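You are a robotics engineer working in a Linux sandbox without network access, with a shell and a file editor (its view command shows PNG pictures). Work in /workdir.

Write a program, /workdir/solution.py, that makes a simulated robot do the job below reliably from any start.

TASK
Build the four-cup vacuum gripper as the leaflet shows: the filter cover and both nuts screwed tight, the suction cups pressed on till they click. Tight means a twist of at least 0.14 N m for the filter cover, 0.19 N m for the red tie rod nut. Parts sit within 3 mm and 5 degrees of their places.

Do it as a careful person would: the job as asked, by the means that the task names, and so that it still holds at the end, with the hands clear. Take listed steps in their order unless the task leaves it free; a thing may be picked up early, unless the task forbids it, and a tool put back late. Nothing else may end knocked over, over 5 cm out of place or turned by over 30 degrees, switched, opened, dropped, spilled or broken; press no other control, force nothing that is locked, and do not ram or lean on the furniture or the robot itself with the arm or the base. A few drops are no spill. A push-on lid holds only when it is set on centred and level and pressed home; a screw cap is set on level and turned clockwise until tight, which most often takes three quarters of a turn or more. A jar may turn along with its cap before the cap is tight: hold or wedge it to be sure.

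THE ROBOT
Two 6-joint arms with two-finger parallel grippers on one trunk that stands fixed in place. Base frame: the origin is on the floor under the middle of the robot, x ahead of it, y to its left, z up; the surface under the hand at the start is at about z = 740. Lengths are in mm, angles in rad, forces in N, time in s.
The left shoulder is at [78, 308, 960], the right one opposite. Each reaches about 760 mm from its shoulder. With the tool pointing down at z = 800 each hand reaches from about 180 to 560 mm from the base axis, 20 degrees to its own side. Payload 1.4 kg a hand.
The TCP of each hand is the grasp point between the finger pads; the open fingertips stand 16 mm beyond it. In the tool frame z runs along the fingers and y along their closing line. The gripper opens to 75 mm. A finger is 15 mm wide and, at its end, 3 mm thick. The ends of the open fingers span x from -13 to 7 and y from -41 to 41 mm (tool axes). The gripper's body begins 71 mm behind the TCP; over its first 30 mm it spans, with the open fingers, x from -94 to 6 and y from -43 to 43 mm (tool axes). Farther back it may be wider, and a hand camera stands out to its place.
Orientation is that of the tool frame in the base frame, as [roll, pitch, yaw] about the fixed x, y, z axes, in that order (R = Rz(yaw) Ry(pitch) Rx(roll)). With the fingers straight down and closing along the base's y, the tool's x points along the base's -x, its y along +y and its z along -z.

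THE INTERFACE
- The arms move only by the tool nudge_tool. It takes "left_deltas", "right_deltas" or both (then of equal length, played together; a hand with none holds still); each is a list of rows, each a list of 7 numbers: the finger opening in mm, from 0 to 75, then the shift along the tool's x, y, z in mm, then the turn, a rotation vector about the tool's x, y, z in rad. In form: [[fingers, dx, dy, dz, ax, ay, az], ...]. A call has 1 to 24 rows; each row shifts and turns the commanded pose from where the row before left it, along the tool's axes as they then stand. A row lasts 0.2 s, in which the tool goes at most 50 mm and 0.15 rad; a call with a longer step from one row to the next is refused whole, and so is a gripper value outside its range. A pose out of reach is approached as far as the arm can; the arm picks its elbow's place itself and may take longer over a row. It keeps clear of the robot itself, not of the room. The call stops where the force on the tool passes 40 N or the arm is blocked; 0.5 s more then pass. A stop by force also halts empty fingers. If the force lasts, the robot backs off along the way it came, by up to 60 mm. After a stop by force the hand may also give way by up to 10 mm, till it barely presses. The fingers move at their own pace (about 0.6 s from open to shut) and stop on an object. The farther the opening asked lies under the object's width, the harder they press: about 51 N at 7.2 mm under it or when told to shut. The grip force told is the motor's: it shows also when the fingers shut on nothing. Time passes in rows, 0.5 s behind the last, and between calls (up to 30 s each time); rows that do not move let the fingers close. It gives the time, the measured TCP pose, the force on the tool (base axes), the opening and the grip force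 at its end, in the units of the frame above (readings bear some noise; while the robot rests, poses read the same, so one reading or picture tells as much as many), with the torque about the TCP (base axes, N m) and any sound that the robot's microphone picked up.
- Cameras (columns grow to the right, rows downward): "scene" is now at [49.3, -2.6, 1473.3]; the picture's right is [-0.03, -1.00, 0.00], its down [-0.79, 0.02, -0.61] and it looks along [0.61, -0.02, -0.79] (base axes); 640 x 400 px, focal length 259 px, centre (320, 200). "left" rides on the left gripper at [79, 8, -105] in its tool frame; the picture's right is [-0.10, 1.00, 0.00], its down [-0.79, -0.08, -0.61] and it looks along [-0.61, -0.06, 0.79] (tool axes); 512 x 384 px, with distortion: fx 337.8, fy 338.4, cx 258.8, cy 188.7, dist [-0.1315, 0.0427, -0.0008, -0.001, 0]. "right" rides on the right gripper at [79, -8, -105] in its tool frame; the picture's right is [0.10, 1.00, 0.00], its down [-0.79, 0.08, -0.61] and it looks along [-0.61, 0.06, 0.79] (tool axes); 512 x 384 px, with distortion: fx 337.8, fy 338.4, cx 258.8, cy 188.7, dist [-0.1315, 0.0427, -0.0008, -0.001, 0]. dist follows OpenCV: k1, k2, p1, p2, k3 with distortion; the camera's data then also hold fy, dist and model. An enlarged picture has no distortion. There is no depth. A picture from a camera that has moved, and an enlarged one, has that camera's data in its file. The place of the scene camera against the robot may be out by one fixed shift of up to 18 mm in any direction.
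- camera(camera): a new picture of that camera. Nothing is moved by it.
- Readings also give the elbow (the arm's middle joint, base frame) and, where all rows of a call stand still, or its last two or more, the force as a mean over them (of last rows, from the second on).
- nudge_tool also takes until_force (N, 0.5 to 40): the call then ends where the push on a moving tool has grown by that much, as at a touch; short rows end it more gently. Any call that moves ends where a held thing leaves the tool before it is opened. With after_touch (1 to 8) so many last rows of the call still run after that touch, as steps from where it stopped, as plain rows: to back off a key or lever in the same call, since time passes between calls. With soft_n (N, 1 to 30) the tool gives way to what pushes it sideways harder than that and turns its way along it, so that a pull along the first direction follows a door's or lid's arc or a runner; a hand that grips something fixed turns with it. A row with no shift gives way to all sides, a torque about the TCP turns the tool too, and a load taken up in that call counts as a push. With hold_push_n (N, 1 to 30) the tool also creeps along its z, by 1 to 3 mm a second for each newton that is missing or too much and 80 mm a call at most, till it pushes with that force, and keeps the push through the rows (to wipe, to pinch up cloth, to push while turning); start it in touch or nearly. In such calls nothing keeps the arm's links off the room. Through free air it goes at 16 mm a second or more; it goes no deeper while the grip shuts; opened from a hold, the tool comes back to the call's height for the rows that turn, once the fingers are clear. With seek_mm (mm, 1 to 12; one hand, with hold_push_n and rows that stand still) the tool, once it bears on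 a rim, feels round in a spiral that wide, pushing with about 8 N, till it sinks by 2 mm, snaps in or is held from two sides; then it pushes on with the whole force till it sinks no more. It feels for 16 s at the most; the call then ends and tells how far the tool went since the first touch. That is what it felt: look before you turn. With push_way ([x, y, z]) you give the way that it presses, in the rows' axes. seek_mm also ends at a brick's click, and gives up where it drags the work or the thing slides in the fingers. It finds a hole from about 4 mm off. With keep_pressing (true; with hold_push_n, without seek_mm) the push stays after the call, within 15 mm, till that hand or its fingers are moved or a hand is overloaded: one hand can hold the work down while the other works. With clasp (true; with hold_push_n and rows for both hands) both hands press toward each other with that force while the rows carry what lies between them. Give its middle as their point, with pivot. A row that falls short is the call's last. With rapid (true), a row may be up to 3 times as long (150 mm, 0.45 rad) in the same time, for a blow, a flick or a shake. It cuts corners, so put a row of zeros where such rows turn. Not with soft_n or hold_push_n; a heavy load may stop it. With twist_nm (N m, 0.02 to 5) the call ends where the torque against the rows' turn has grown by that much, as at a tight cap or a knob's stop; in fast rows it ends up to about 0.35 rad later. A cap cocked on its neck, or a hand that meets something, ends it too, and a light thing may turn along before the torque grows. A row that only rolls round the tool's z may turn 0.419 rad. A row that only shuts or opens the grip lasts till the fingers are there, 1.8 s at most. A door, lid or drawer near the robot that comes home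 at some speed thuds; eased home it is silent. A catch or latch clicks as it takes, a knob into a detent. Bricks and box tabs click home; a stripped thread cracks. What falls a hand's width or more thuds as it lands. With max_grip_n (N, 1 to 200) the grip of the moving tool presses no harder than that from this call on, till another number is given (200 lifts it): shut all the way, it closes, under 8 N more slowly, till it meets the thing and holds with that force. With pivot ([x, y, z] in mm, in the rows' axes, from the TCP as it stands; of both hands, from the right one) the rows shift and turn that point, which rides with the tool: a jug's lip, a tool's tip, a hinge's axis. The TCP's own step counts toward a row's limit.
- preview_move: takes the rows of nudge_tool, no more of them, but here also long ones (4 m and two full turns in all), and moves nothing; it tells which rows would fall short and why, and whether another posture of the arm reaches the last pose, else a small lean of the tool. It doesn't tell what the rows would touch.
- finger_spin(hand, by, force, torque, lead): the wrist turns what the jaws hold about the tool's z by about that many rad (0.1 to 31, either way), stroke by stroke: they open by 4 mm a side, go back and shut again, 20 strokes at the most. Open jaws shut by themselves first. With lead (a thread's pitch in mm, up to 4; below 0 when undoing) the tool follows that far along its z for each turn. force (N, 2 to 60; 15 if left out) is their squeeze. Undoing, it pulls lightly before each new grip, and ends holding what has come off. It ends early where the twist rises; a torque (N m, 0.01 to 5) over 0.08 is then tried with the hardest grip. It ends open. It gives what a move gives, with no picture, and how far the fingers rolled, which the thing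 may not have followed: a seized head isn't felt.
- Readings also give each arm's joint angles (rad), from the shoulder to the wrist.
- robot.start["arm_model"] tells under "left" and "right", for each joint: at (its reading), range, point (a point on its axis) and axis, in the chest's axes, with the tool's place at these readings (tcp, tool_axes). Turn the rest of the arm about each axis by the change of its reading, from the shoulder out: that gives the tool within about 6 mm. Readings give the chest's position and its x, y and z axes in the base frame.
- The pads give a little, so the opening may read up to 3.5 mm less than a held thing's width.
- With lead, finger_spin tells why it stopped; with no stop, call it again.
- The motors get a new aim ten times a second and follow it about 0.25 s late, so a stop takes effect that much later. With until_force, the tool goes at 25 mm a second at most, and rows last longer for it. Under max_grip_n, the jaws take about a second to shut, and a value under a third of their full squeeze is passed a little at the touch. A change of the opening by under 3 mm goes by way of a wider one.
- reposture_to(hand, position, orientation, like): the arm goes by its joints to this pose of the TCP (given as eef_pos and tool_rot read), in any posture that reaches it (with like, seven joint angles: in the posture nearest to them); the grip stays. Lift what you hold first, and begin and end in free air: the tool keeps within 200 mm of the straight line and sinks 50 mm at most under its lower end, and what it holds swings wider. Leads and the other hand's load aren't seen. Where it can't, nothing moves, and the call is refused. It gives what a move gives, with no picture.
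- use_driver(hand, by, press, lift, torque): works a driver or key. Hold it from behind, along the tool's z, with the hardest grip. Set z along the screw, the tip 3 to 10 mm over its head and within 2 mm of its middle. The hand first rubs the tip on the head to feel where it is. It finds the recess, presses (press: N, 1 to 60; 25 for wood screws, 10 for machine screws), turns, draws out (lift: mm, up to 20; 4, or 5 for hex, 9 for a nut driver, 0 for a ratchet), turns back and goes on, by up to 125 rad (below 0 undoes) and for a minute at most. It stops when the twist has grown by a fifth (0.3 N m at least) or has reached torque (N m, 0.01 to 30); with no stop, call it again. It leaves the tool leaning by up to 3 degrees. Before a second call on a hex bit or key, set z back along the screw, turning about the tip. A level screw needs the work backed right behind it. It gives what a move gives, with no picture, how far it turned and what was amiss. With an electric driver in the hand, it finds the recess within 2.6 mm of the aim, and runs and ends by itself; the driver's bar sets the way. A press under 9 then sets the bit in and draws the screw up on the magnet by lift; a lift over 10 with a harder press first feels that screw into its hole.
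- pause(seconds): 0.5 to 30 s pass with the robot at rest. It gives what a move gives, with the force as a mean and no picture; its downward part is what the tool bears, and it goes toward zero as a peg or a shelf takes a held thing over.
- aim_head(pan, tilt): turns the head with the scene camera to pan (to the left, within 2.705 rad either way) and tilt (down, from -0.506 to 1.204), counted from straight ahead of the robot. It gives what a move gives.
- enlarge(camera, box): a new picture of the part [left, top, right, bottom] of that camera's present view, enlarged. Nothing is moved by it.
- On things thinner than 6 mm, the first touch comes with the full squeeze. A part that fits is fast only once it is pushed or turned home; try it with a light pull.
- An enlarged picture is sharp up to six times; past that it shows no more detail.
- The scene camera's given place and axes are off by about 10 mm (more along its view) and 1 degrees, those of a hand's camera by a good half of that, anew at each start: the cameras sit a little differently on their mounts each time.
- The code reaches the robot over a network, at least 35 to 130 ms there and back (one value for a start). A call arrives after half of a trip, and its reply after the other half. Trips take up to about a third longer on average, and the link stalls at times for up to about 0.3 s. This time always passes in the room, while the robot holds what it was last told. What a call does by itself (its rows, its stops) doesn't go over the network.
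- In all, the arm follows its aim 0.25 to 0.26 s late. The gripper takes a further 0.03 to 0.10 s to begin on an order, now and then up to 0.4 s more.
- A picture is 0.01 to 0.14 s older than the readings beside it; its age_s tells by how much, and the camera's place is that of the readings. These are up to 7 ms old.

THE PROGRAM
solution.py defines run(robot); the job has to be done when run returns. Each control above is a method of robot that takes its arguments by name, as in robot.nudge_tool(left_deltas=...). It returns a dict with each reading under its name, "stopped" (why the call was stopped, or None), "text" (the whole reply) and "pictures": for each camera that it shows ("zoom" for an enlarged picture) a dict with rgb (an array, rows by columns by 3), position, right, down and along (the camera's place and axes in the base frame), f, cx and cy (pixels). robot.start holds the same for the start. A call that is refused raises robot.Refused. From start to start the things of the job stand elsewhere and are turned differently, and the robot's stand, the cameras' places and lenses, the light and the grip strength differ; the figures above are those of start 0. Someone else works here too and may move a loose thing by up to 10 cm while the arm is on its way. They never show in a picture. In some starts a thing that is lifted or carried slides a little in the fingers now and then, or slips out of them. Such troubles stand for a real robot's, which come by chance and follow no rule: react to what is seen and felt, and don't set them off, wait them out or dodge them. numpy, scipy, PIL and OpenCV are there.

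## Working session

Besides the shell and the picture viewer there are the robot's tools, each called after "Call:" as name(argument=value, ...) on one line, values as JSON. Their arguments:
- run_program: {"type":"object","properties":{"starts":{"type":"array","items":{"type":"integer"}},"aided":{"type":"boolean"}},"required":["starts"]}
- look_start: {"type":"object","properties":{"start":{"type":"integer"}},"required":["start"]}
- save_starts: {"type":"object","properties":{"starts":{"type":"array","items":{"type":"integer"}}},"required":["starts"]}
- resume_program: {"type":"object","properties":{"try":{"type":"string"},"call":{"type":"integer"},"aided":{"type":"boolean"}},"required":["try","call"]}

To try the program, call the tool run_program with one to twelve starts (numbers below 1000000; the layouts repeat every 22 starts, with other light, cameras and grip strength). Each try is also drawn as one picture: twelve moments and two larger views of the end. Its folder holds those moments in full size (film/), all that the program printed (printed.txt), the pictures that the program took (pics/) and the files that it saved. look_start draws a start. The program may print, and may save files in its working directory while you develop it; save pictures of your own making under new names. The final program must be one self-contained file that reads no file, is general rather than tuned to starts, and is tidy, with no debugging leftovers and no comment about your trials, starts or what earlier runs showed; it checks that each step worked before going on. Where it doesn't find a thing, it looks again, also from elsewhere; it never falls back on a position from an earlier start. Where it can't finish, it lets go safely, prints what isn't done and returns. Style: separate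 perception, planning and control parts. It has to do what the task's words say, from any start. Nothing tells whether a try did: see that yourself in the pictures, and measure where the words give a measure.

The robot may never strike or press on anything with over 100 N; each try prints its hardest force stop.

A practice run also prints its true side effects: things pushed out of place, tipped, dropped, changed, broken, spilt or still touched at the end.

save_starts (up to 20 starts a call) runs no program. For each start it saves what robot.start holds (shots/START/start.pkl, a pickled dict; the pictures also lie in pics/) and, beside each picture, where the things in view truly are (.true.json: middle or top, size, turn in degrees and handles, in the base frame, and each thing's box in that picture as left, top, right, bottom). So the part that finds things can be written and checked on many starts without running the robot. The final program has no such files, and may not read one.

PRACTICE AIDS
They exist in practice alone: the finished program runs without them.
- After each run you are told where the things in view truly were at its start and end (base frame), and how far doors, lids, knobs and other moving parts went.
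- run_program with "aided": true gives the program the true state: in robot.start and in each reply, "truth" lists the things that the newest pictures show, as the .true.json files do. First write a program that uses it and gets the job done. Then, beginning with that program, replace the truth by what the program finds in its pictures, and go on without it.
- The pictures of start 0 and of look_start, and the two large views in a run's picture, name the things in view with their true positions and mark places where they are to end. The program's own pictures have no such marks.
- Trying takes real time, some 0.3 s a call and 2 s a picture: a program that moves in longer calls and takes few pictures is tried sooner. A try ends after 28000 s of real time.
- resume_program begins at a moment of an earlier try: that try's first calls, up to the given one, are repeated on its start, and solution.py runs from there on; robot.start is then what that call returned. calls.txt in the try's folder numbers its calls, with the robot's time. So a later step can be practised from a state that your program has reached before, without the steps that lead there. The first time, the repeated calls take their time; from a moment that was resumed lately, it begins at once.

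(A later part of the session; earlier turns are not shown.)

```bash
cd /workdir && cat src/h_plan.py
```

```text
# ======================================================================================
# Planning: room for the hand, grips, transfers and routes
# ======================================================================================

MARGINS = (2, 4, 7, 11, 16)
TIP, SHANK, BODY = range(3)
PLAIN, OFF_MIDDLE, ASKEW = range(3)
HEADROOM = vec(1.5, 3, 4)
SPARE_OPENING, ROOM_COST = (7, 11, 17), (0.6, 0.2, 0.0)
LEANS, FINE_LEANS = np.arange(-42, 73, 6) * RAD, np.arange(-42, 73, 3) * RAD
SKEWS, CANTS = np.arange(-45, 46, 15) * RAD, (0, -15, 15, -22, 22)
DIRECTIONS = np.arange(24) * 15 * RAD
SLANT_STEP, LONGEST_RUN = 3 * RAD, 10
HOLE_TOP = {CARRIER: 17.5, KEEPER: 8.0}
EASY_SLANT = {FLANGE: math.inf, SPRING: 22 * RAD}
SITE_AREA = np.array([(x * sx, y * sy, 0.6) for x, y in ((165, 50), (50, 80)) for sx in (1, -1) for sy in (1, -1)])
DETOURS = [(290, 100, 0.3), (330, 20, 0.3), (250, 190, 0.3), (400, 150, 0.7)]
TRUNK_FRONT, TRUNK_TOP = 175.0, 860.0
TRAVEL_FLOOR, NO_LOAD = TABLE_Z + 68, np.zeros((0, 3))
HAND_BOXES = [((-96, -46, -101), (8, 46, -54)), ((-74, -30, -235), (-14, 30, -101)),
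              ((-14, -12, -124), (80, 12, -112)), ((73, -22, -132), (92, 22, -103)), ((92, -22, -132), (102, 22, -122))]


@functools.lru_cache(maxsize=None)
def body_cloud(spacing):
    return np.concatenate([box_surface(low, high, spacing) for low, high in HAND_BOXES])


@functools.lru_cache(maxsize=None)
def hand_cloud(opening):
    """Points on the hand in the tool frame, and for each whether it belongs to a TIP, a SHANK or the BODY."""
    fingers = []
    for side in (-1, 1):
        sections = np.array(finger_sections(opening, side)[:3])
        for a, b, count, across in ((*sections[:2], 7, 4), (*sections[1:], 5, 7)):
            for near_inner, near_outer, far_outer, far_inner in np.linspace(a, b, count):
                fingers += [np.linspace(near_inner, far_inner, across), np.linspace(near_outer, far_outer, across)]
    fingers, body = np.concatenate(fingers), body_cloud(14)
    return np.r_[fingers, body], np.r_[np.where(fingers[:, 2] > -1, TIP, SHANK), np.full(len(body), BODY)]


def motor_cloud(hand, R, p, q):
    """For a stack of tool poses, points on the underside of the motor that stands out from the wrist."""
    swing, pitch = -SIDE[hand] * q[:, 0], q[:, 1:4].sum(1) - math.pi
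    along = np.c_[np.cos(swing) * np.cos(pitch), np.sin(swing) * np.cos(pitch), -np.sin(pitch)]
    middles = (R @ (-TOOL_OFFSET, 0, -TOOL_LENGTH) + p)[:, None] + vec(40, 75)[:, None] * along[:, None]
    shell = np.array([(0, 0, -34)] + [27 * heading(a) - 22 * UP for a in DIRECTIONS[::4]])
    return (middles[:, :, None] + shell).reshape(len(q), -1, 3)


def clears_trunk(hand, q):
    """For a stack of joint readings, whether the robot would let its hand go there; it keeps it well off its own body."""
    R, p = tool_poses(hand, q)
    points = hand_cloud(75)[0] @ R.transpose(0, 2, 1) + p[:, None]
    return ~((points[..., 0] < TRUNK_FRONT) & (points[..., 2] < TRUNK_TOP)).any(1)


class Relief:
    """The height of all that stands around, as seen from above, widened by each of the margins."""

    LOW, CELLS = vec(100, -800), (800, 1700)

    def __init__(self, things, pieces=()):
        pieces = list(pieces) + [thing.pose(piece) for thing in things for piece in thing.shape.pieces]
        self.layers = np.zeros((len(MARGINS), *self.CELLS), np.int16)
        for piece in sorted(pieces, key=lambda corners: corners[:, 2].max()):
            hull = cv2.convexHull(np.round(16 * (piece[:, :2] - self.LOW)[:, ::-1]).astype(np.int32))
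            height = round(10 * (piece[:, 2].max() - TABLE_Z))
            for layer, margin in zip(self.layers, MARGINS):
                cv2.fillConvexPoly(layer, hull, height, shift=4)
                cv2.polylines(layer, [hull], True, height, 2 * margin - 1, shift=4)

    def above(self, points, layer):
        """How high points are over what stands under them."""
        cells = np.clip(points[..., :2] - self.LOW + 0.5, 0, np.subtract(self.CELLS, 1)).astype(int)
        return points[..., 2] - TABLE_Z - self.layers[layer, cells[..., 0], cells[..., 1]] / 10

    def clearance(self, hand, R, p, q, opening, room):
        """For a stack of tool poses, by how much the hand could sink with margins to spare; room is 0, 1 or 2."""
        points, level = hand_cloud(round(opening))
        hand_gap = self.above(points @ R.transpose(0, 2, 1) + p[:, None], level + room) - HEADROOM[level]
        return np.minimum(hand_gap.min(1), self.above(motor_cloud(hand, R, p, q), -1).min(1) - HEADROOM[BODY])


@functools.lru_cache(maxsize=None)
def own_relief(kind):
    thing = Thing(kind, Pose(None, (500, 0, TABLE_Z)))
    return thing.pose, Relief([thing])


def clears_itself(thing, R, p):
    """For a stack of tool poses, whether the body of the hand stays off the long thing that it holds."""
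    pose, relief = own_relief(thing.kind)
    return relief.above((pose * thing.pose.inv())(body_cloud(9) @ R.transpose(0, 2, 1) + p[:, None]), 1).min(1) > 1


class Grip:
    """A tool pose at which a hand can take or leave a resting thing. Grips of the same channel whose slants
    are equal hold the thing in the same way; the slant is the angle between the fingers and its axis."""

    def __init__(self, thing, hand, hold, pose, opening, cost):
        self.thing, self.hand, self.channel, self.pose, self.opening, self.cost = thing, hand, (hand, hold.channel), pose, opening, cost
        self.slant = slant_of(pose.R.T @ thing.pose.axis)
        self.place = hold.place or thing.kind.grip_place(self.slant)


def slant_of(axis_in_tool):
    return math.atan2(-axis_in_tool[0], -axis_in_tool[2])


class Hold:
    """A way to hold a resting thing with the tool upright: the x of the fingers on the thing, their direction, the skew
    and the cant by which they turn and tilt the thing as they close, and the place that they grip if it is a shallow one."""

    def __init__(self, channel, x, direction, skew=0.0, place=None, cant=0.0):
        self.channel, self.x, self.place = channel, x, place
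        self.R, self.off_square = rot_z(direction + skew) @ rot_x(cant), abs(skew) + abs(cant)

    def cost(self, lean):
        shallow = 0.3 + 8 * lean ** 2 if self.place else 0.0
        return min((self.x / 30) ** 2, abs(self.x) / 40) + 2 * self.off_square + 0.5 * lean ** 2 + shallow


def holds_of(thing, daring):
    """The ways to hold a resting thing: PLAIN ones, those OFF_MIDDLE too, or even ASKEW."""
    def across(offsets):
        return [Hold(offset, sense * offset, thing.pose.yaw + (1 - sense) * math.pi / 2) for offset in offsets for sense in (1, -1)]

    if thing.kind is FLANGE:
        return across(range(-20, 21, 10)) + [Hold(f'neck {k % 12}', 0, thing.pose.yaw + turn, place=FLANGE_NECK)
                                                    for k, turn in enumerate(DIRECTIONS) if abs(math.sin(turn)) > 0.4]
    if not thing.kind.round:
        return across(range(-60, 61, 20) if daring else (-20, 0, 20))
    if thing.lying:
        return [Hold(0, 0, azimuth(thing.pose.axis) + turn, skew) for turn in (0, math.pi) for skew in (SKEWS if daring == ASKEW else [0.0])]
    if daring != ASKEW:
        return [Hold(0, 0, direction) for direction in DIRECTIONS]
    return [Hold(0, 0, direction * RAD, cant=cant * RAD) for cant in CANTS for direction in range(0, 360, 10 if cant else 5)]


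def other_way_round(thing):
    return thing.at(thing.pose * Pose(rot_y(math.pi), thing.kind.height * UP))


class Drag:
    """A level stroke of the shut fingers that are set into an end hole of a bar, and how the bar trails after them."""

    def __init__(self, bar, end, stroke):
        self.hole, self.stroke, self.bars = vec(end, 0, HOLE_TOP[bar.kind]), stroke, [bar]
        for step in [stroke / 8] * 8:
            pose = self.bars[-1].pose
            head, tail = pose((end, 0, 0)), pose((-0.6 * end, 0, 0))
            turn = azimuth(head + step - tail) - azimuth(head - tail)
            self.bars.append(bar.at(pose.turned_about(rot_z(turn), head).shifted(step)))


class Planner:
    """Answers questions of reach and room for the table as it stands."""

    def __init__(self, world, models, things):
        wall = world.table.frame(list(itertools.product((-400, 900), (-world.table.half - 5, -2000), (1000,))))
        trunk = np.array(list(itertools.product((0, 150), (-420, 420), (905,))))
        kept_free = [] if world.site is None else [world.site(SITE_AREA)]
        self.world, self.models, self.things = world, models, things
        self.relief = Relief(things, [wall, trunk] + kept_free)

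    def without(self, *things):
        left = [thing for thing in self.things if thing not in things]
        return self if len(left) == len(self.things) else Planner(self.world, self.models, left)

    def grips(self, thing, most_rise, lift=60.0, leans=LEANS, daring=PLAIN):
        """All grips on a resting thing from which the hand can rise by `lift`. It may have to stay higher
        than it should, by `most_rise` at the most."""
        tilt = np.eye(3) if thing.kind.round else turn_onto(UP, thing.pose.axis)
        holds = holds_of(thing, daring)
        leaning = np.array([tool_axes(0, lean) for lean in leans])
        R = np.concatenate([tilt @ hold.R @ leaning for hold in holds])
        holds, awkward = zip(*[(hold, hold.cost(lean)) for hold in holds for lean in leans])
        x, skews, heights, widths = np.transpose([(hold.x, hold.off_square, *(hold.place or thing.kind.grip_place(slant_of(axis))))
                                                  for hold, axis in zip(holds, thing.pose.axis @ R)])
        widths = np.round(widths / np.cos(skews) + 20 * np.tan(skews), 1)
        p = thing.pose(np.c_[x, 0 * x, heights]) - R @ PAD
        found = []
        for hand, model in self.models.items():
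            q = model.rough_joints(R, p)
            slack = np.minimum(joint_slack(q), joint_slack(model.rough_joints(R, p + lift * UP)))
            for width in set(widths):
                near = np.flatnonzero((slack > (0.02 if daring == ASKEW else 0.07)) & (widths == width))
                if len(near):
                    near = near[clears_trunk(hand, q[near]) & (thing.kind.round or clears_itself(thing, R[near], p[near]))]
                if not len(near):
                    continue
                openings = np.minimum(width + np.array(SPARE_OPENING), 75)
                rises = np.array([np.maximum(0, -self.relief.clearance(hand, R[near], p[near], q[near], opening, room))
                                  for room, opening in enumerate(openings)])
                costs = np.where(rises <= most_rise, np.array(ROOM_COST)[:, None] + 0.3 * rises / most_rise, np.inf)
                for k, room, cost, rise in zip(near, costs.argmin(0), costs.min(0), rises.T):
                    if np.isfinite(cost):
                        found.append(Grip(thing, hand, holds[k], Pose(R[k], p[k] + rise[room] * UP), openings[room],
                                          cost + awkward[k] + 0.5 * ramp(slack[k], 0.4, 0.05) + self.bad_luck(hand, R[k], p[k])))
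        return found

    def bad_luck(self, hand, R, p):
        """The extra cost of a grip that is like those with which a step has failed."""
        return 0.8 * sum(grip.hand == hand and norm(grip.pose.p - p) < 25 and np.trace(grip.pose.R.T @ R) > 2.85
                         for grip in self.world.failed_grips)

    def rise(self, hand, pose, opening):
        """How much higher than at this pose the hand has to stay."""
        q = self.models[hand].joints(pose)
        if joint_slack(q) < -0.05 or not clears_trunk(hand, q[None])[0]:
            return math.inf
        return max(0.0, -self.relief.clearance(hand, pose.R[None], pose.p[None], q[None], opening, 0)[0])

    def turning_range(self, thing, hand):
        """An unbroken run of upright grips on a seated screw part, in clockwise order."""
        grips = {round(azimuth(-grip.pose.R[:, 0]) / DIRECTIONS[1]) % len(DIRECTIONS): grip
                 for grip in self.grips(thing, 2.0, 40.0, [0.0]) if grip.hand == hand}
        runs = [list(itertools.takewhile(bool, (grips.get((first - k) % len(DIRECTIONS)) for k in range(len(DIRECTIONS)))))
                for first in grips]
        run = max(runs, key=len, default=[])
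        return run[max(0, len(run) - LONGEST_RUN) // 2:][:LONGEST_RUN]

    def seating_goals(self, seated, depth=0.0):
        """The grips with which a part can be put in its place, each with its cost and its tolerated tilt."""
        if seated.kind.torque:
            runs = [self.turning_range(seated, hand) for hand in self.models]
            return [(run[0], 4 / (len(run) - 1), SLANT_STEP) for run in runs if len(run) >= 4]
        return [(grip, grip.cost + (grip.slant / EASY_SLANT.get(seated.kind, 30 * RAD)) ** 2, SLANT_STEP)
                for grip in self.grips(seated, seated.kind.free_fall, depth + 45)]

    def resting_goals(self, kind):
        """As seating_goals, for putting a part down anywhere out of the way."""
        return [(grip, grip.cost + stopover_cost(stop), tolerated_tilt(stop))
                for stop in self.stopovers(kind) for grip in self.grips(stop, kind.grip_play, daring=OFF_MIDDLE)]

    def free_spots(self, radius):
        """Spots on the bare table, well apart and within easy reach, that have the most room around them."""
        x, y = np.mgrid[0:Relief.CELLS[0]:5, 0:Relief.CELLS[1]:5]
        ground = np.dstack([x + Relief.LOW[0], y + Relief.LOW[1], np.full(x.shape, TABLE_Z)])
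        room = 5 * cv2.distanceTransform((self.relief.layers[0, ::5, ::5] == 0).astype(np.uint8), cv2.DIST_L2, 5)
        worth = np.where(self.world.table.holds(ground, radius + 25) & (room > radius + 8), np.minimum(room, 110), -np.inf)
        reach = {hand: np.linalg.norm((ground - shoulder(hand))[..., :2], axis=-1) for hand in SIDE}
        spots = []
        for hands in [list(SIDE)] * 3 + [[hand] for hand in SIDE] * 2:
            score = worth - sum(np.maximum(0, np.abs(reach[hand] - 350) - 80) for hand in hands)
            if np.isfinite(score.max()):
                spots.append(ground[np.unravel_index(score.argmax(), score.shape)])
                worth[np.linalg.norm(ground - spots[-1], axis=-1) < 70] = -np.inf
        return spots

    def stopovers(self, kind):
        """The places and poses in which a part might be set down for a new grip."""
        if kind.round:
            return [Thing(kind, pose) for spot in self.free_spots(kind.height / 2 + 10)
                    for pose in [kind.upright(spot)] + [kind.lying(spot, yaw) for yaw in DIRECTIONS[::2]]]
        spots = sorted((vec(x, y, TABLE_Z) for x in range(280, 561, 35) for y in range(-630, 631, 35)),
                       key=lambda spot: min(abs(norm((spot - shoulder(hand))[:2]) - 350) for hand in SIDE))
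        return [thing for yaw in DIRECTIONS[:12] for side in SIDE.values() for thing in itertools.islice(
            filter(self.has_room, (Thing(kind, kind.upright(spot, yaw)) for spot in spots if side * spot[1] >= 0)), 1)]

    def has_room(self, thing):
        """Whether a long thing would rest on the bare table with some room around it."""
        points = thing.pose(footprint(thing.kind))
        return self.world.table.holds(points, 8).all() and self.relief.above(points, 3).min() > -0.5

    def taking_grips(self, thing, daring=PLAIN):
        ways = [thing, other_way_round(thing)] if thing.lying and thing.kind.reversible else [thing]
        play, leans = (thing.kind.grip_play + 1.5, FINE_LEANS) if daring else (thing.kind.grip_play, LEANS)
        planner = self.without(thing)
        return [grip for way in ways for grip in planner.grips(way, play, 60.0, leans, daring)]

    def grip_like(self, grip, thing):
        """The grip on a thing that has been seen anew that comes closest to an earlier one, or None."""
        for daring in (PLAIN, ASKEW):
            alike = [(norm(other.pose.twist_to(grip.pose)[3:]) + 0.1 * other.cost, other) for other in self.taking_grips(thing, daring)
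                     if other.channel == grip.channel and abs(wrap(other.slant - grip.slant)) < 4 * RAD
                     and norm(other.pose.twist_to(grip.pose)[3:]) < 0.3]
            if alike:
                return min(alike, key=lambda pair: pair[0])[1]
        return None

    def leaving_pose(self, load, grip):
        """The tool pose that sets a load down like the thing of a grip, and how much higher the hand has to stay."""
        righting = rotvec(turn_onto((grip.pose * load.pose).axis, grip.thing.pose.axis))
        ground = grip.thing.pose(load.shape.extremes)[:, 2].min()
        for share in (1.0, 0.6, 0.3, 0.0):
            pose = Pose(rot(share * righting) @ grip.pose.R, grip.pose.p)
            rest = load.at(pose * load.pose)
            pose = pose.shifted((grip.thing.middle - rest.middle) * (1, 1, 0) + (ground - rest.pose(load.shape.extremes)[:, 2].min()) * UP)
            rise = self.rise(grip.hand, pose, grip.opening)
            if rise < 2.0:
                break
        return (pose, rise) if rise < 15 else (grip.pose, 3.0)

    def hindrance(self, things):
        """A part that can be set aside and stands close to one of the things; best one whose removal frees it."""
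        world, pairs = self.world, []
        for thing, other in itertools.product(things, world.loose):
            gap = cdist(outline_of(thing)[:, :2], outline_of(other)[:, :2]).min()
            if other is not thing and gap < 170:
                frees = thing is not world.assembly and self.without(thing, other).taking_grips(thing, ASKEW)
                pairs.append((gap - 200 * bool(frees), other))
        for cost, other in sorted(pairs, key=lambda pair: pair[0]):
            planner = self if other.kind.round else self.without(other)
            if cost < 80 and planner.transfer([other], planner.resting_goals(other.kind)):
                return other
        return None

    def transfer(self, things, goals):
        """The first leg of the cheapest way to bring one of the things to one of the goals, by way of
        stopovers if need be: its cost, the thing, the grip that takes it and the grip that leaves it; or None."""
        def takes(daring):
            return [(thing, grip) for thing in things for grip in self.taking_grips(thing, daring)]

        plain = takes(PLAIN)
        best = cheapest_leg(plain, goals)
        if not goals or best and best[0] < 1.3 + min(goal[1] for goal in goals):
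            return best
        rests, leaves = self.resting_goals(things[0].kind), goals
        for _ in range(3):
            onward, remaining = onward_costs(leaves), collections.defaultdict(lambda: math.inf)
            for grip, _, _ in rests:
                remaining[grip.thing] = min(remaining[grip.thing], grip.cost + onward(grip)[0])
            leaves = goals + [(grip, cost + remaining[grip.thing], tilt) for grip, cost, tilt in rests]
        return cheapest_leg(plain, leaves) or cheapest_leg(takes(ASKEW), leaves)

    def drag(self, bar):
        """The first stroke of the best way, of one or two, to pull a bar within easy reach: the drag, the hand, and
        its pose at the start; or None."""
        @functools.lru_cache(maxsize=None)
        def start_of(drag):
            return min((start for hand in SIDE for start in self.drag_starts(drag, hand)), key=lambda start: start[0], default=None)

        def cost(way):
            return max(remoteness(way[-1].bars[-1]), 520) + sum(15 + norm(drag.stroke) / 10 for drag in way)

        ways = [[first] + second for first in self.free_drags(bar) for second in [[]] + [[drag] for drag in self.free_drags(first.bars[-1])]]
        for way in sorted(ways, key=cost):
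            if cost(way) < remoteness(bar) and all(map(start_of, way)):
                return (way[0], *start_of(way[0])[1:])
        return None

    def free_drags(self, bar):
        """The drags in which a bar trails behind the fingers, stays on the table and meets nothing."""
        def is_free(drag):
            points = np.array([each.pose(footprint(bar.kind)[::3]) for each in drag.bars[1:]])
            return self.world.table.holds(points, 10).all() and self.relief.above(points, 0).min() > -3

        return filter(is_free, (Drag(bar, end, length * heading(direction)) for end in STATIONS[2:] for direction in DIRECTIONS
                                for length in (70, 120, 170, 220) if end * bar.pose.R[:, 0] @ heading(direction) > -25))

    def drag_starts(self, drag, hand):
        """The tool poses, with their cost and the hand, from which a drag can be carried out."""
        directions, leans = np.transpose(list(itertools.product(DIRECTIONS, LEANS)))
        R = np.array([tool_axes(*angles) for angles in zip(directions, leans)])
        corners = np.c_[np.where(leans > 0, FINGER[0][1], FINGER[0][2]), 0 * leans, np.full(len(R), FINGER[0][0])]
        p = drag.bars[0].pose(drag.hole) - np.einsum('kij,kj->ki', R, corners)
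        fine, slack = np.arange(len(R)), np.full(len(R), math.inf)
        for share, lift in itertools.product(np.linspace(0, 1, 6), (3, 60)):
            moved = p[fine] + share * drag.stroke + lift * UP
            q = self.models[hand].rough_joints(R[fine], moved)
            slack[fine] = np.minimum(slack[fine], joint_slack(q))
            near = slack[fine] > 0.05
            if not near.any():
                return []
            fine = fine[near][clears_trunk(hand, q[near]) & (self.relief.clearance(hand, R[fine][near], moved[near], q[near], 0, 0) > 0)]
        return [(abs(abs(leans[k]) - 0.5) + ramp(slack[k], 0.4, 0.05), hand, Pose(R[k], p[k])) for k in fine]

    def ladder(self, hand, q):
        """Readings that lift the tool step by step: straight up, then drawing it in, and at last from the shoulder alone."""
        model, rungs = self.models[hand], [q]
        pose = model.tool(q)
        inward = unit((shoulder(hand) - pose.p) * (1, 1, 0))
        for lift in range(30, 271, 30):
            tries = [model.joints(pose.shifted(lift * UP + back * inward)) for back in range(0, max(1, lift - 50), 15)]
            rungs += [q for q in tries if joint_slack(q) > 0][:1]
        while len(rungs) < 8:
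            rungs.append(rungs[-1] - (0, 0.08, 0, 0, 0, 0))
        return rungs

    def is_clear(self, hand, start, end, opening, load, gap=12):
        """Whether the hand and the points of its load stay well clear on a straight line of the joints."""
        q = np.linspace(start, end, 2 + int(np.abs(end - start).max() / 0.04))
        R, p = self.models[hand].rough_tools(q)
        points = np.r_[hand_cloud(round(opening))[0], load] @ R.transpose(0, 2, 1) + p[:, None]
        points = np.concatenate([points, motor_cloud(hand, R, p, q)], axis=1)
        return points[..., 2].min() > TRAVEL_FLOOR and self.relief.above(points, -1).min() > gap and clears_trunk(hand, q).all()

    def route(self, hand, start, end, opening, load, detour=True):
        """Corners, as joint readings, of a way up from one place, across and down to another; or None."""
        def is_clear(a, b):
            return self.is_clear(hand, a, b, opening, load)

        up, down = self.ladder(hand, start), self.ladder(hand, end)
        clear_up, clear_down = ([k for k, q in enumerate(rungs) if is_clear(q, q)] for rungs in (up, down))
        for i, j in sorted(itertools.product(clear_up, clear_down), key=sum):
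            if is_clear(up[i], down[j]):
                return [up[1:i + 1], [down[j]], down[:j][::-1]]
        swings = -SIDE[hand] * vec((start[0] + end[0]) / 2, start[0], end[0])
        for swing, (reach, height, lean) in itertools.product(swings, DETOURS * detour):
            via = self.models[hand].joints(Pose(tool_axes(swing, lean), shoulder(hand) + reach * heading(swing) + height * UP))
            out = self.route(hand, start, via, opening, load, False)
            back = out and self.route(hand, via, end, opening, load, False)
            if back:
                return out + back
        return None


def outline_of(thing):
    """Points that cover a thing as seen from above."""
    return thing.pose(np.concatenate(thing.shape.pieces) if thing.kind.round else footprint(thing.kind))


def remoteness(bar):
    """The distance of a bar from the nearer shoulder, and more if it lies crosswise."""
    sights = [(bar.middle - shoulder(hand)) * (1, 1, 0) for hand in SIDE]
    return min(norm(sight) + 170 * (unit(sight) @ bar.pose.R[:, 1]) ** 2 for sight in sights)


def stopover_cost(thing):
    return 1.0 + (0.5 if thing.lying else thing.kind.topple_cost)


def tolerated_tilt(thing):
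    """How far from its resting pose a part may be tilted as it is let go."""
    return 27 * RAD if thing.lying else thing.kind.steadiness


def onward_costs(leaves):
    """From (grip, cost, tolerated tilt) of the ways to leave a part, a function that gives the cost of the
    best of them, and its grip, for a part that has been taken with some grip."""
    table, turn = {}, round(2 * math.pi / SLANT_STEP)
    for grip, cost, tolerance in leaves:
        most = round(tolerance / SLANT_STEP)
        for off in range(-most, most + 1):
            key = grip.channel, (round(grip.slant / SLANT_STEP) + off) % turn
            total = cost + 0.6 * (off / max(most, 1)) ** 2
            if total < table.get(key, (math.inf,))[0]:
                table[key] = total, grip
    return lambda grip: table.get((grip.channel, round(grip.slant / SLANT_STEP) % turn), (math.inf, None))


def cheapest_leg(takes, leaves):
    onward = onward_costs(leaves)
    legs = [(grip.cost + onward(grip)[0], thing, grip, onward(grip)[1]) for thing, grip in takes if onward(grip)[1]]
    return min(legs, key=lambda leg: leg[0], default=None)


def building_sites(world, models):
    """Poses of the flange at which the arms can screw on it, best first, with the loose parts in the way of each."""
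    fixed = Planner(world, models, world.boards + [world.leaflet])
    outlines = [outline_of(part) for part in world.loose]
    sites = []
    for x, y, yaw in itertools.product(range(300, 441, 10), range(-140, 141, 10), range(60, 121, 10)):
        flange = Thing(FLANGE, Pose(rot_z(yaw * RAD), (x, y, TABLE_Z)))
        reaches = [sorted(norm((flange.pose((along, 0, 0)) - shoulder(hand))[:2]) for hand in SIDE) for along in (-ROD_X, 0, ROD_X)]
        if max(reach[0] for reach in reaches) > 445 or not fixed.has_room(flange):
            continue
        gaps = []
        for outline in outlines:
            local = np.abs(flange.pose.inv()(outline)[:, :2])
            gaps.append(min(np.linalg.norm(np.maximum(local - (135, 24), 0), axis=1).min(), np.hypot(*local.T).min() - 45))
        cost = sum((1.5 + part.kind.topple_cost + 3 * (not part.kind.round)) if gap < 28 else 0.8 * ramp(gap, 80, 28)
                   for part, gap in zip(world.loose, gaps))
        cost += sum(ramp(near, 400, 445) + ramp(far, 440, 600) for near, far in reaches) + abs(yaw - 90) / 60
        sites.append((cost, flange, [part for part, gap in zip(world.loose, gaps) if gap < 28]))
    return sorted(sites, key=lambda site: site[0])


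def viewpoints(planner, hand, landmarks, count):
    """Joint readings, as unlike each other as can be, at which the hand's camera looks at one of the landmarks."""
    model, gaze, found = planner.models[hand], unit((-0.45, 0, 0.9)), []
    for landmark, direction, lean, distance in itertools.product(landmarks, DIRECTIONS, (-0.4, -0.1, 0.2, 0.5), (280, 340)):
        R = tool_axes(direction, lean)
        pose = Pose(R, landmark - R @ (distance * gaze + model.mount.p))
        q = model.joints(pose)
        if joint_slack(q) > 0.15 and pose.p[2] > TABLE_Z + 130 and planner.is_clear(hand, q, q, 75, NO_LOAD, 40):
            found.append(q)
    found = np.array(found).reshape(-1, 6)
    weighted, chosen = found * (2, 1, 1, 1, 1.5, 0.6), []
    apart = -np.linalg.norm(weighted - weighted.mean(0), axis=1)
    for k in range(min(count, len(found))):
        chosen.append(apart.argmax())
        apart = np.linalg.norm(weighted[:, None] - weighted[chosen], axis=2).min(1)
    return found[chosen]
```

```bash
cd /workdir && cat src/i_control.py src/j_job.py
```

```text
# ======================================================================================
# Control: the robot's calls
# ======================================================================================

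ROW_SHIFT, ROW_TURN, MOST_ROWS = 45.0, 0.14, 24
HAND_PICTURE, SCENE_PICTURE = vec(512, 384), vec(640, 400)


def picture_pose(picture):
    axes = np.c_[picture['right'], picture['down'], picture['along']]
    return Pose(Rotation.from_matrix(axes).as_matrix(), picture['position'])


class Rig:
    """The robot and its newest readings."""

    def __init__(self, robot):
        self.robot, self.reading, self.snaps = robot, robot.start, 0

    def call(self, name, **arguments):
        try:
            reply = getattr(self.robot, name)(**arguments)
        except self.robot.Refused as refusal:
            raise Setback(f'the robot refused {name}: {refusal}')
        if 'left_eef_pos' in reply:
            self.reading = reply
        self.snaps += any('heard' in line and ('snap' in line or 'click' in line) for line in reply['text'].splitlines())
        return reply

    def enlarge(self, camera, box):
        return self.call('enlarge', camera=camera, box=[float(edge) for edge in box])['pictures']['zoom']

    def scan_table(self):
        """The table in one picture, stitched from enlargements by the scene camera, and that camera's pose."""
        whole = self.call('camera', camera='scene')['pictures']['scene']
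        view = View(whole, picture_pose(whole))
        corners = view.project([(x, y, TABLE_Z + 10) for x in (185, 860) for y in (-660, 780)])
        low, high = np.maximum(corners.min(0), 0), np.minimum(corners.max(0), SCENE_PICTURE)
        tile = SCENE_PICTURE / 4
        counts = np.ceil((high - low - (20, 15)) / (tile - (20, 15))).astype(int)
        starts = [np.linspace(low[k], high[k] - tile[k], counts[k]).round() for k in range(2)]
        return stitch([self.enlarge('scene', (u, v, u + tile[0], v + tile[1])) for v in starts[1] for u in starts[0]]), view.pose


class Arm:
    """Moves one hand by its true pose, and looks through its camera.

    The joints are soft. `push` is the downward force that the hand is meant to put on what it touches, or
    minus the weight that it carries; the command leads the joints by as much as they give way under it.
    A move counts from where the arm is; one that goes `onward` counts from where the last one was aimed,
    so that whatever a touch has kept the arm from doing is taken back."""

    def __init__(self, rig, hand):
        self.rig, self.hand, self.model = rig, hand, ArmModel(hand)
        self.lens = rig.reading['pictures'][hand]
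        self.opening, self.balance, self.load, self.hold = 75.0, np.ones(3), None, None
        self.push, self.aim = 0.0, self.q
        outward = SIDE[hand] * 0.55
        self.parking = self.joints(Pose(tool_axes(outward, 0.55), shoulder(hand) + 290 * heading(outward) + 190 * UP))

    def read(self, name):
        return self.rig.reading[f'{self.hand}_{name}']

    @property
    def read_pose(self):
        return Pose(Rotation.from_euler('xyz', self.read('tool_rot')).as_matrix(), self.read('eef_pos'))

    @property
    def q(self):
        pose = self.read_pose
        q = joints_for(self.hand, pose.R, pose.p)
        return np.delete(self.read('joint angles'), 2) if np.isnan(q).any() else q

    @property
    def pose(self):
        return self.model.tool(self.q)

    @property
    def width(self):
        return float(self.read('grip_width'))

    @property
    def twist(self):
        """The torque against a clockwise turn."""
        return float(self.read('ft_torque')[2])

    @property
    def held(self):
        """The load at its place in the base frame."""
        return self.load.at(self.pose * self.load.pose)

    @property
    def parked(self):
        return np.abs(self.q - self.parking).max() < 0.1

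    def joints(self, pose):
        q = self.model.joints(pose)
        if np.isnan(q).any():
            raise Setback('a pose is out of reach')
        return q

    def send(self, rows, **options):
        """Plays rows till they end or the robot stops; gives the reason for the stop, or None."""
        for first in range(0, len(rows), MOST_ROWS):
            reply = self.rig.call('nudge_tool', **{self.hand + '_deltas': rows[first:first + MOST_ROWS]}, **options)
            if reply['stopped']:
                self.push, self.aim = min(self.push, 0.0), self.q
                return reply['stopped']
        return None

    def grip(self, opening, **options):
        self.opening = opening
        self.send([[float(opening)] + [0.0] * 6], **options)

    def play(self, path, push=None, onward=False, **options):
        """Goes through joint readings, one a row, and on the first rows changes over to a new push."""
        change = 0.0 if push is None else push - self.push
        pushes = self.push + change * np.minimum(1, np.arange(len(path) + 1) / min(len(path), 1 + abs(change) // 3))
        poses = [tool_pose(self.hand, q + giving(self.hand, q, -force * UP))
                 for q, force in zip([self.aim if onward else self.q] + list(path), pushes)]
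        steps = [a.inv() * b for a, b in zip(poses, poses[1:])]
        self.push, self.aim = pushes[-1], path[-1]
        return self.send([[float(value) for value in (self.opening, *step.p, *rotvec(step.R))] for step in steps], **options)

    def travel(self, corners, pace=1.0):
        """Goes through joint readings in straight lines of the joints."""
        path, last = [], self.q
        for corner in corners:
            for count in itertools.count(1):
                leg = list(np.linspace(last, corner, count + 1))
                poses = [tool_pose(self.hand, q) for q in leg]
                steps = np.array([a.twist_to(b) for a, b in zip(poses, poses[1:])])
                if np.all(np.linalg.norm(steps.reshape(-1, 2, 3), axis=2) <= pace * vec(ROW_SHIFT, ROW_TURN)):
                    break
            path, last = path + leg[1:], corner
        return self.play(path)

    def move(self, goal, step=6.0, push=None, onward=False):
        """Goes to a pose in a straight line, by about so many mm a row, starting and ending gently."""
        start = self.model.tool(self.aim) if onward else self.pose
        twist, change = start.twist_to(goal), 0.0 if push is None else abs(push - self.push)
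        count = math.ceil(max(norm(twist[:3]) / step, norm(twist[3:]) / (step * 0.005), change / 3, 3))
        shares = 0.5 - 0.5 * np.cos(np.r_[1:count + 1, count] * math.pi / count)
        return self.play([self.joints(start.nudged(twist * share)) for share in shares], push, onward)

    def descend(self, goal, heights):
        """Comes down toward a pose by stages; each one corrects what the friction of the joints has left."""
        for stage in [goal.shifted(height * UP) for height in heights]:
            self.move(stage)
            for _ in range(2):
                if norm(self.pose.p - stage.p) > 4.0:
                    say('again', tw(self.pose, stage))  #dev
                    self.move(self.pose.nudged(0.6 * self.pose.twist_to(stage)), 1.5)
            if norm(self.pose.p - stage.p) > 6.0:
                self.move(self.pose.shifted(25 * UP))
                raise Setback('the hand does not get where it should')

    def press(self, push):
        self.move(self.model.tool(self.aim), push=push, onward=True)

    def seek(self, radius, push=5.0):
        """Lets the robot feel round for the mouth that the load rests beside, and push it in."""
        way = [float(value) for value in self.pose.R.T @ -UP]
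        self.send([[float(self.opening)] + [0.0] * 6] * 2, hold_push_n=push, seek_mm=radius, push_way=way)
        force = self.read('wrist_force')[2]
        self.push, self.aim = force if force > 3 else 0.0, self.q

    def roll(self, goal, step, push=None, onward=False, **options):
        """Goes to a pose by turning evenly about the vertical, by about so many rad a row."""
        start = self.model.tool(self.aim) if onward else self.pose
        twist = start.twist_to(goal)
        count = max(2, math.ceil(norm(twist[3:]) / step), math.ceil(norm(twist[:3]) / 4))
        return self.play([self.joints(start.nudged(twist * k / count)) for k in range(1, count + 1)], push, onward, **options)

    def relax(self):
        """Stops pressing on what the hand touches."""
        self.move(self.pose, push=0.0, onward=True)

    def box_around(self, points, least):
        """The part of the camera's plain picture, at least so many pixels wide, that shows some points."""
        local = self.model.camera(self.q).inv()(points)
        flat = local[:, :2] / np.maximum(local[:, 2:], 20)
        square = np.minimum((flat ** 2).sum(1, keepdims=True), 1.2)
        k1, k2 = self.lens['dist'][:2]
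        pixels = flat * (1 + k1 * square + k2 * square ** 2) * self.lens['f'] + (self.lens['cx'], self.lens['cy'])
        size = HAND_PICTURE * np.clip((np.ptp(pixels, axis=0) / HAND_PICTURE).max(), least / HAND_PICTURE[0], 1)
        low = np.clip((pixels.min(0) + pixels.max(0) - size) / 2, 0, HAND_PICTURE - size)
        return (*low, *(low + size))

    def look(self, points=None, least=128):
        """A view through the hand's camera, enlarged to the given points if there are any."""
        box = (0, 0, *HAND_PICTURE) if points is None else self.box_around(points, least)
        screens = [(hand_shape(self.width, 0.7), self.model.mount.inv())]
        return View(self.rig.enlarge(self.hand, box), self.model.camera(self.q), self.balance, screens)


# ======================================================================================
# Control: getting ready, and handling the parts
# ======================================================================================

HOVER = 40.0
SEARCH_POINTS = [vec(x, y, TABLE_Z) for x in (650, 480, 310) for y in (-300, -80, 140, -520, 360, 560)]


class Handler:
    """Looks at the table, and takes and leaves things with either arm."""

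    def __init__(self, robot):
        self.rig, self.world, self.grips_in_use = Rig(robot), World(), []
        self.arms = {hand: Arm(self.rig, hand) for hand in SIDE}
        self.models = {hand: arm.model for hand, arm in self.arms.items()}

    def planner(self, *without):
        return Planner(self.world, self.models, self.world.things(*without))

    def go(self, arm, q):
        """Brings an arm to some joint readings by a way that is clear, with the other arm out of that way."""
        for other in self.arms.values():
            if other is not arm:
                self.park(other)
        self.travel(arm, q)

    def travel(self, arm, q):
        load = arm.load.pose(box_surface(*arm.load.shape.box_corners[[0, -1]], 15)) if arm.load else NO_LOAD
        legs = self.planner().route(arm.hand, arm.q, q, max(arm.opening, arm.width), load)
        if legs is None:
            raise Setback('no clear way for the arm was found')
        stopped = arm.travel([corner for leg in legs if leg for corner in leg + leg[-1:]], 0.7 if arm.load else 1.0)
        if stopped:
            raise Setback(f'the arm was stopped on its way: {stopped}')

    def park(self, arm):
        if self.world.table is None:
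            arm.travel([arm.parking])
        elif not arm.parked:
            self.travel(arm, arm.parking)

    def survey(self):
        """Finds everything on the table anew."""
        for arm in self.arms.values():
            self.park(arm)
        self.rig.call('aim_head', pan=0.0, tilt=1.0)
        view = self.world.read(*self.rig.scan_table())
        overview(self, view)  #dev

    def search(self, kind):
        """Looks for a part of which none is known, from the head and then through the hands' cameras."""
        self.survey()
        for point in SEARCH_POINTS:
            if self.world.parts(kind):
                return
            arm = min(self.arms.values(), key=lambda arm: norm(point - shoulder(arm.hand)))
            for q in viewpoints(self.planner(), arm.hand, [point], 1):
                arm.opening = 75.0
                self.go(arm, q)
                view = self.take_bearing(arm)
                self.world.add_round_parts(view, 1.0)
                shot(self, arm, view, self.world.bodies(), [], 'search')  #dev
        if not self.world.parts(kind):
            raise Setback(f'no {kind.name} is to be seen')

    def get_ready(self):
        """Finds the things on the table, and by the large ones where the hands truly are."""
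        world = self.world
        self.survey()
        before = world.boards + [world.assembly]
        for arm in self.arms.values():
            self.calibrate(arm)
        self.survey()
        for old, new in zip(before, world.boards + [world.assembly]):
            if norm(old.middle - new.middle) > 4 or abs(math.sin(old.pose.yaw - new.pose.yaw)) > 0.04:
                raise Setback(f'the {old.kind.name} has been moved')

    def calibrate(self, arm):
        """Learns where a hand and its camera truly are, from views of the flange and the nearer board."""
        flange = self.world.assembly.pose.p
        board = min((board.pose.p for board in self.world.boards), key=lambda p: norm(p - shoulder(arm.hand)))
        arm.model.forget()
        arm.opening = 75.0
        for landmarks in ([flange], [(flange + board) / 2, board]):
            for q in viewpoints(self.planner(), arm.hand, landmarks, 5):
                self.go(arm, q)
                if not arm.model.seat_weight.any():
                    self.find_fingers(arm)
                self.take_bearing(arm)
        say('calibrated', len(arm.model.sightings), np.array([norm(m) for m in arm.model.misfits()]))  #dev
        if len(arm.model.sightings) < 5 or not arm.model.seat_weight.any():
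            raise Setback(f'the {arm.hand} camera does not recognise the table')

    def find_fingers(self, arm):
        shots = []
        for opening in (20.0, 75.0):
            arm.grip(opening)
            shots.append((arm.look().picture, arm.width))
        seat, information, support = locate_fingers(shots[::-1], arm.model.mount)
        if support > 0.7:
            arm.model.learn_seat(seat, information)

    def take_bearing(self, arm):
        """Improves the model of an arm from what its camera sees now, and gives that view."""
        world, view = self.world, arm.look()
        if not arm.model.sightings:
            arm.balance = table_balance(view, TABLE_POINTS)
            view = View(view.picture, view.pose, arm.balance, view.screens)
        fit = locate_camera(view, world.bodies(world.leaflet), [world.leaflet.body], len(arm.model.sightings) < 5)
        if fit.support > 0.62:
            arm.model.learn(arm.q, view.pose, fit.information)
        view.pose = arm.model.camera(arm.q)
        return view

    def sight(self, arm, thing):
        """A thing at the pose where the hand's camera finds it, close to where it was thought to be."""
        view = arm.look(thing.pose(thing.shape.box_corners), 256)
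        sighting = sight_part(view, thing, self.world)
        shot(self, arm, view, [sighting.thing.body], self.world.bodies(thing), 'sight')  #dev
        say('sight', thing.kind.name, round(sighting.fit.support, 2), round(float(sighting.share), 2), tw(thing.pose, sighting.thing.pose), versus(sighting.thing))  #dev
        if sighting.fit.support < (0.35 if sighting.share > 0.22 else 0.5):
            self.world.forget(thing)
            raise Setback(f'the {thing.kind.name} is not where it was')
        return self.world.replace(thing, sighting.thing)

    def take(self, thing, grip):
        """Picks a thing up with the grip that comes closest to the planned one, unless a close look calls for a new plan."""
        arm, kind = self.arms[grip.hand], thing.kind
        arm.opening = grip.opening
        self.go(arm, arm.joints(grip.pose.shifted(HOVER * UP)))
        thing = self.sight(arm, thing)
        grip = self.planner(thing).grip_like(grip, thing)
        if grip is None:
            return False
        arm.opening = grip.opening
        top = thing.pose(thing.shape.extremes)[:, 2].max() if kind.round else 0.0
        clear = max(6.0, top + 3 - grip.pose((0, 0, 16))[2])
        arm.descend(grip.pose, (clear + 6, clear, 0))
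        say('at grip', tw(arm.pose, grip.pose))  #dev
        arm.grip(0.0, max_grip_n=kind.squeeze)
        arm.load, arm.hold = pinched(grip.thing.at(arm.pose.inv() * grip.thing.pose), grip.place), grip
        self.world.remove(thing)
        if abs(arm.width - grip.place[1]) > 4:
            say('width', arm.width, grip.place[1])  #dev
            self.let_go(arm, grip.opening)
            raise Setback(f'the fingers missed the {kind.name}')
        arm.move(arm.pose.shifted(HOVER * UP), 7, -kind.weight)
        self.inspect(arm)
        return True

    def check_hold(self, arm):
        if arm.width < arm.hold.place[1] - 8:
            kind, arm.load = arm.load.kind, None
            raise Setback(f'the {kind.name} has slipped out of the fingers')

    def inspect(self, arm):
        """Finds how the load lies in the fingers; tells whether it was recognised."""
        held = arm.held
        view = arm.look(held.pose(held.shape.box_corners), 170)
        self.check_hold(arm)
        pose, support = sight_load(view, held, arm.pose, self.world.bodies())
        arm.load = held.at(arm.pose.inv() * pose)
        shot(self, arm, view, [arm.held.body], [], 'load')  #dev
        pad = Pose(None, arm.hold.place[0] * UP)  #dev
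        say('load', round(support, 2), tw(arm.pose.inv() * held.pose * pad, arm.load.pose * pad), 'at', (arm.load.pose * pad).p, arm.width, versus(arm.held))  #dev
        return support > 0.3

    def let_go(self, arm, opening, rise=HOVER):
        arm.grip(min(75.0, opening))
        arm.load = None
        arm.move(arm.pose.shifted(rise * UP), 8, 0.0)

    def put_down(self, arm, grip):
        """Leaves the load on the table, as near to the resting pose of the planned grip as the hand allows."""
        self.go(arm, arm.joints(grip.pose.shifted(25 * UP)))
        self.inspect(arm)
        pose, rise = self.planner().leaving_pose(arm.load, grip)
        say('put down', rise)  #dev
        arm.descend(pose.shifted(max(0.0, rise - 1.5) * UP), (11, 5))
        arm.move(pose.shifted((-2 if rise < 1.5 else rise - 1.5) * UP))
        arm.relax()
        rest = arm.held
        self.let_go(arm, grip.opening)
        return self.sight(arm, self.world.add(settled(rest, grip.thing)))

    def fetch(self, things, goals_of):
        """Takes one of some things of a kind, by way of stopovers if need be, with a grip that suits one of
        the goals that a planner is asked for. Gives the arm and the grip of that goal."""
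        world, kind = self.world, things[0].kind
        for _ in range(10):
            planner = self.planner(*things * (not kind.round))
            goals = goals_of(planner)
            leg = planner.transfer(things, goals)
            drag = kind in HOLE_TOP and goals and (leg is None or leg[0] > 3.2) and planner.drag(things[0])
            if drag:
                things = [self.pull_closer(things[0], *drag)]
                continue
            if leg is None:
                self.make_room(things, bool(goals))
                continue
            _, thing, taking, leaving = leg
            arm, last = self.arms[taking.hand], any(leaving is goal[0] for goal in goals)
            self.grips_in_use = [taking, leaving]
            say('PLAN', kind.name, thing.middle, desc(taking), '>', desc(leaving), round(leg[0], 1), 'final' if last else 'stop')  #dev
            if not self.take(thing, taking):
                things = [world.assembly if kind is FLANGE else world.loose[-1]]
            elif last:
                return arm, leaving
            else:
                things = [self.put_down(arm, leaving)]
        raise Setback(f'the {kind.name} could not be brought into the right grip')

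    def pull_closer(self, bar, drag, hand, start):
        """Sets the shut fingers into an end hole of a bar and draws it over the table; gives it as it then lies."""
        arm = self.arms[hand]
        say('PLAN', 'DRAG', bar.middle, hand, drag.hole, drag.stroke, start.axis, drag.bars[-1].middle, round(drag.bars[-1].pose.yaw / RAD), 0, 'drag')  #dev
        arm.opening = 50.0
        self.go(arm, arm.joints(start.shifted(HOVER * UP)))
        seen = self.sight(arm, bar)
        start = start.shifted(seen.pose(drag.hole) - bar.pose(drag.hole))
        self.world.forget(seen)
        arm.grip(0.0, max_grip_n=20.0)
        arm.descend(start, (15, 6))
        arm.move(start.shifted(-3 * UP), push=2.5)
        arm.move(start.shifted(drag.stroke - 3 * UP), 8, onward=True)
        arm.relax()
        arm.move(arm.pose.shifted(HOVER * UP))
        self.world.loose.append(drag.bars[-1])
        self.survey()
        return self.world.parts(bar.kind)[0]

    def set_aside(self, thing):
        self.put_down(*self.fetch([thing], lambda planner: planner.resting_goals(thing.kind)))

    def make_room(self, things, seat_is_free):
        """Sets aside a part that keeps the hand from some things, or from the assembly."""
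        hindrance = self.planner().hindrance(things if seat_is_free else [self.world.assembly])
        say('HINDRANCE', hindrance and (hindrance.kind.name, hindrance.middle))  #dev
        if hindrance is None:
            raise Setback(f'no way was found to handle the {things[0].kind.name}')
        self.set_aside(hindrance)

    def free_hands(self):
        """Puts down whatever a hand still holds."""
        for arm in self.arms.values():
            if arm.load:
                arm.grip(0.0)
                if arm.width < arm.hold.place[1] - 8:
                    arm.load = None
                else:
                    self.grips_in_use = [onward_costs(self.planner().resting_goals(arm.load.kind))(arm.hold)[1] or arm.hold]
                    self.put_down(arm, *self.grips_in_use)


def pinched(load, place):
    """A load as the closing fingers leave it: midway between them and square to their pads."""
    if not load.kind.round and place != FLANGE_NECK:
        point, across = load.pose((load.pose.inv()(PAD)[0], 0, place[0])), load.pose.R[:, 1]
        turn = turn_onto(across, vec(0, math.copysign(1, across[1]), 0))
    else:
        point, turn = load.pose(place[0] * UP), turn_onto(load.pose.axis, load.pose.axis * (1, 0, 1))
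    return load.at(load.pose.turned_about(turn, point).shifted((0, -point[1], 0)))


def settled(thing, planned):
    """A thing that has been let go near a planned resting pose, as it comes to rest."""
    pose = Pose(turn_onto(thing.pose.axis, planned.pose.axis) @ thing.pose.R, planned.pose.p)
    return thing.at(pose.shifted((thing.middle - pose(thing.shape.middle)) * (1, 1, 0)))
```

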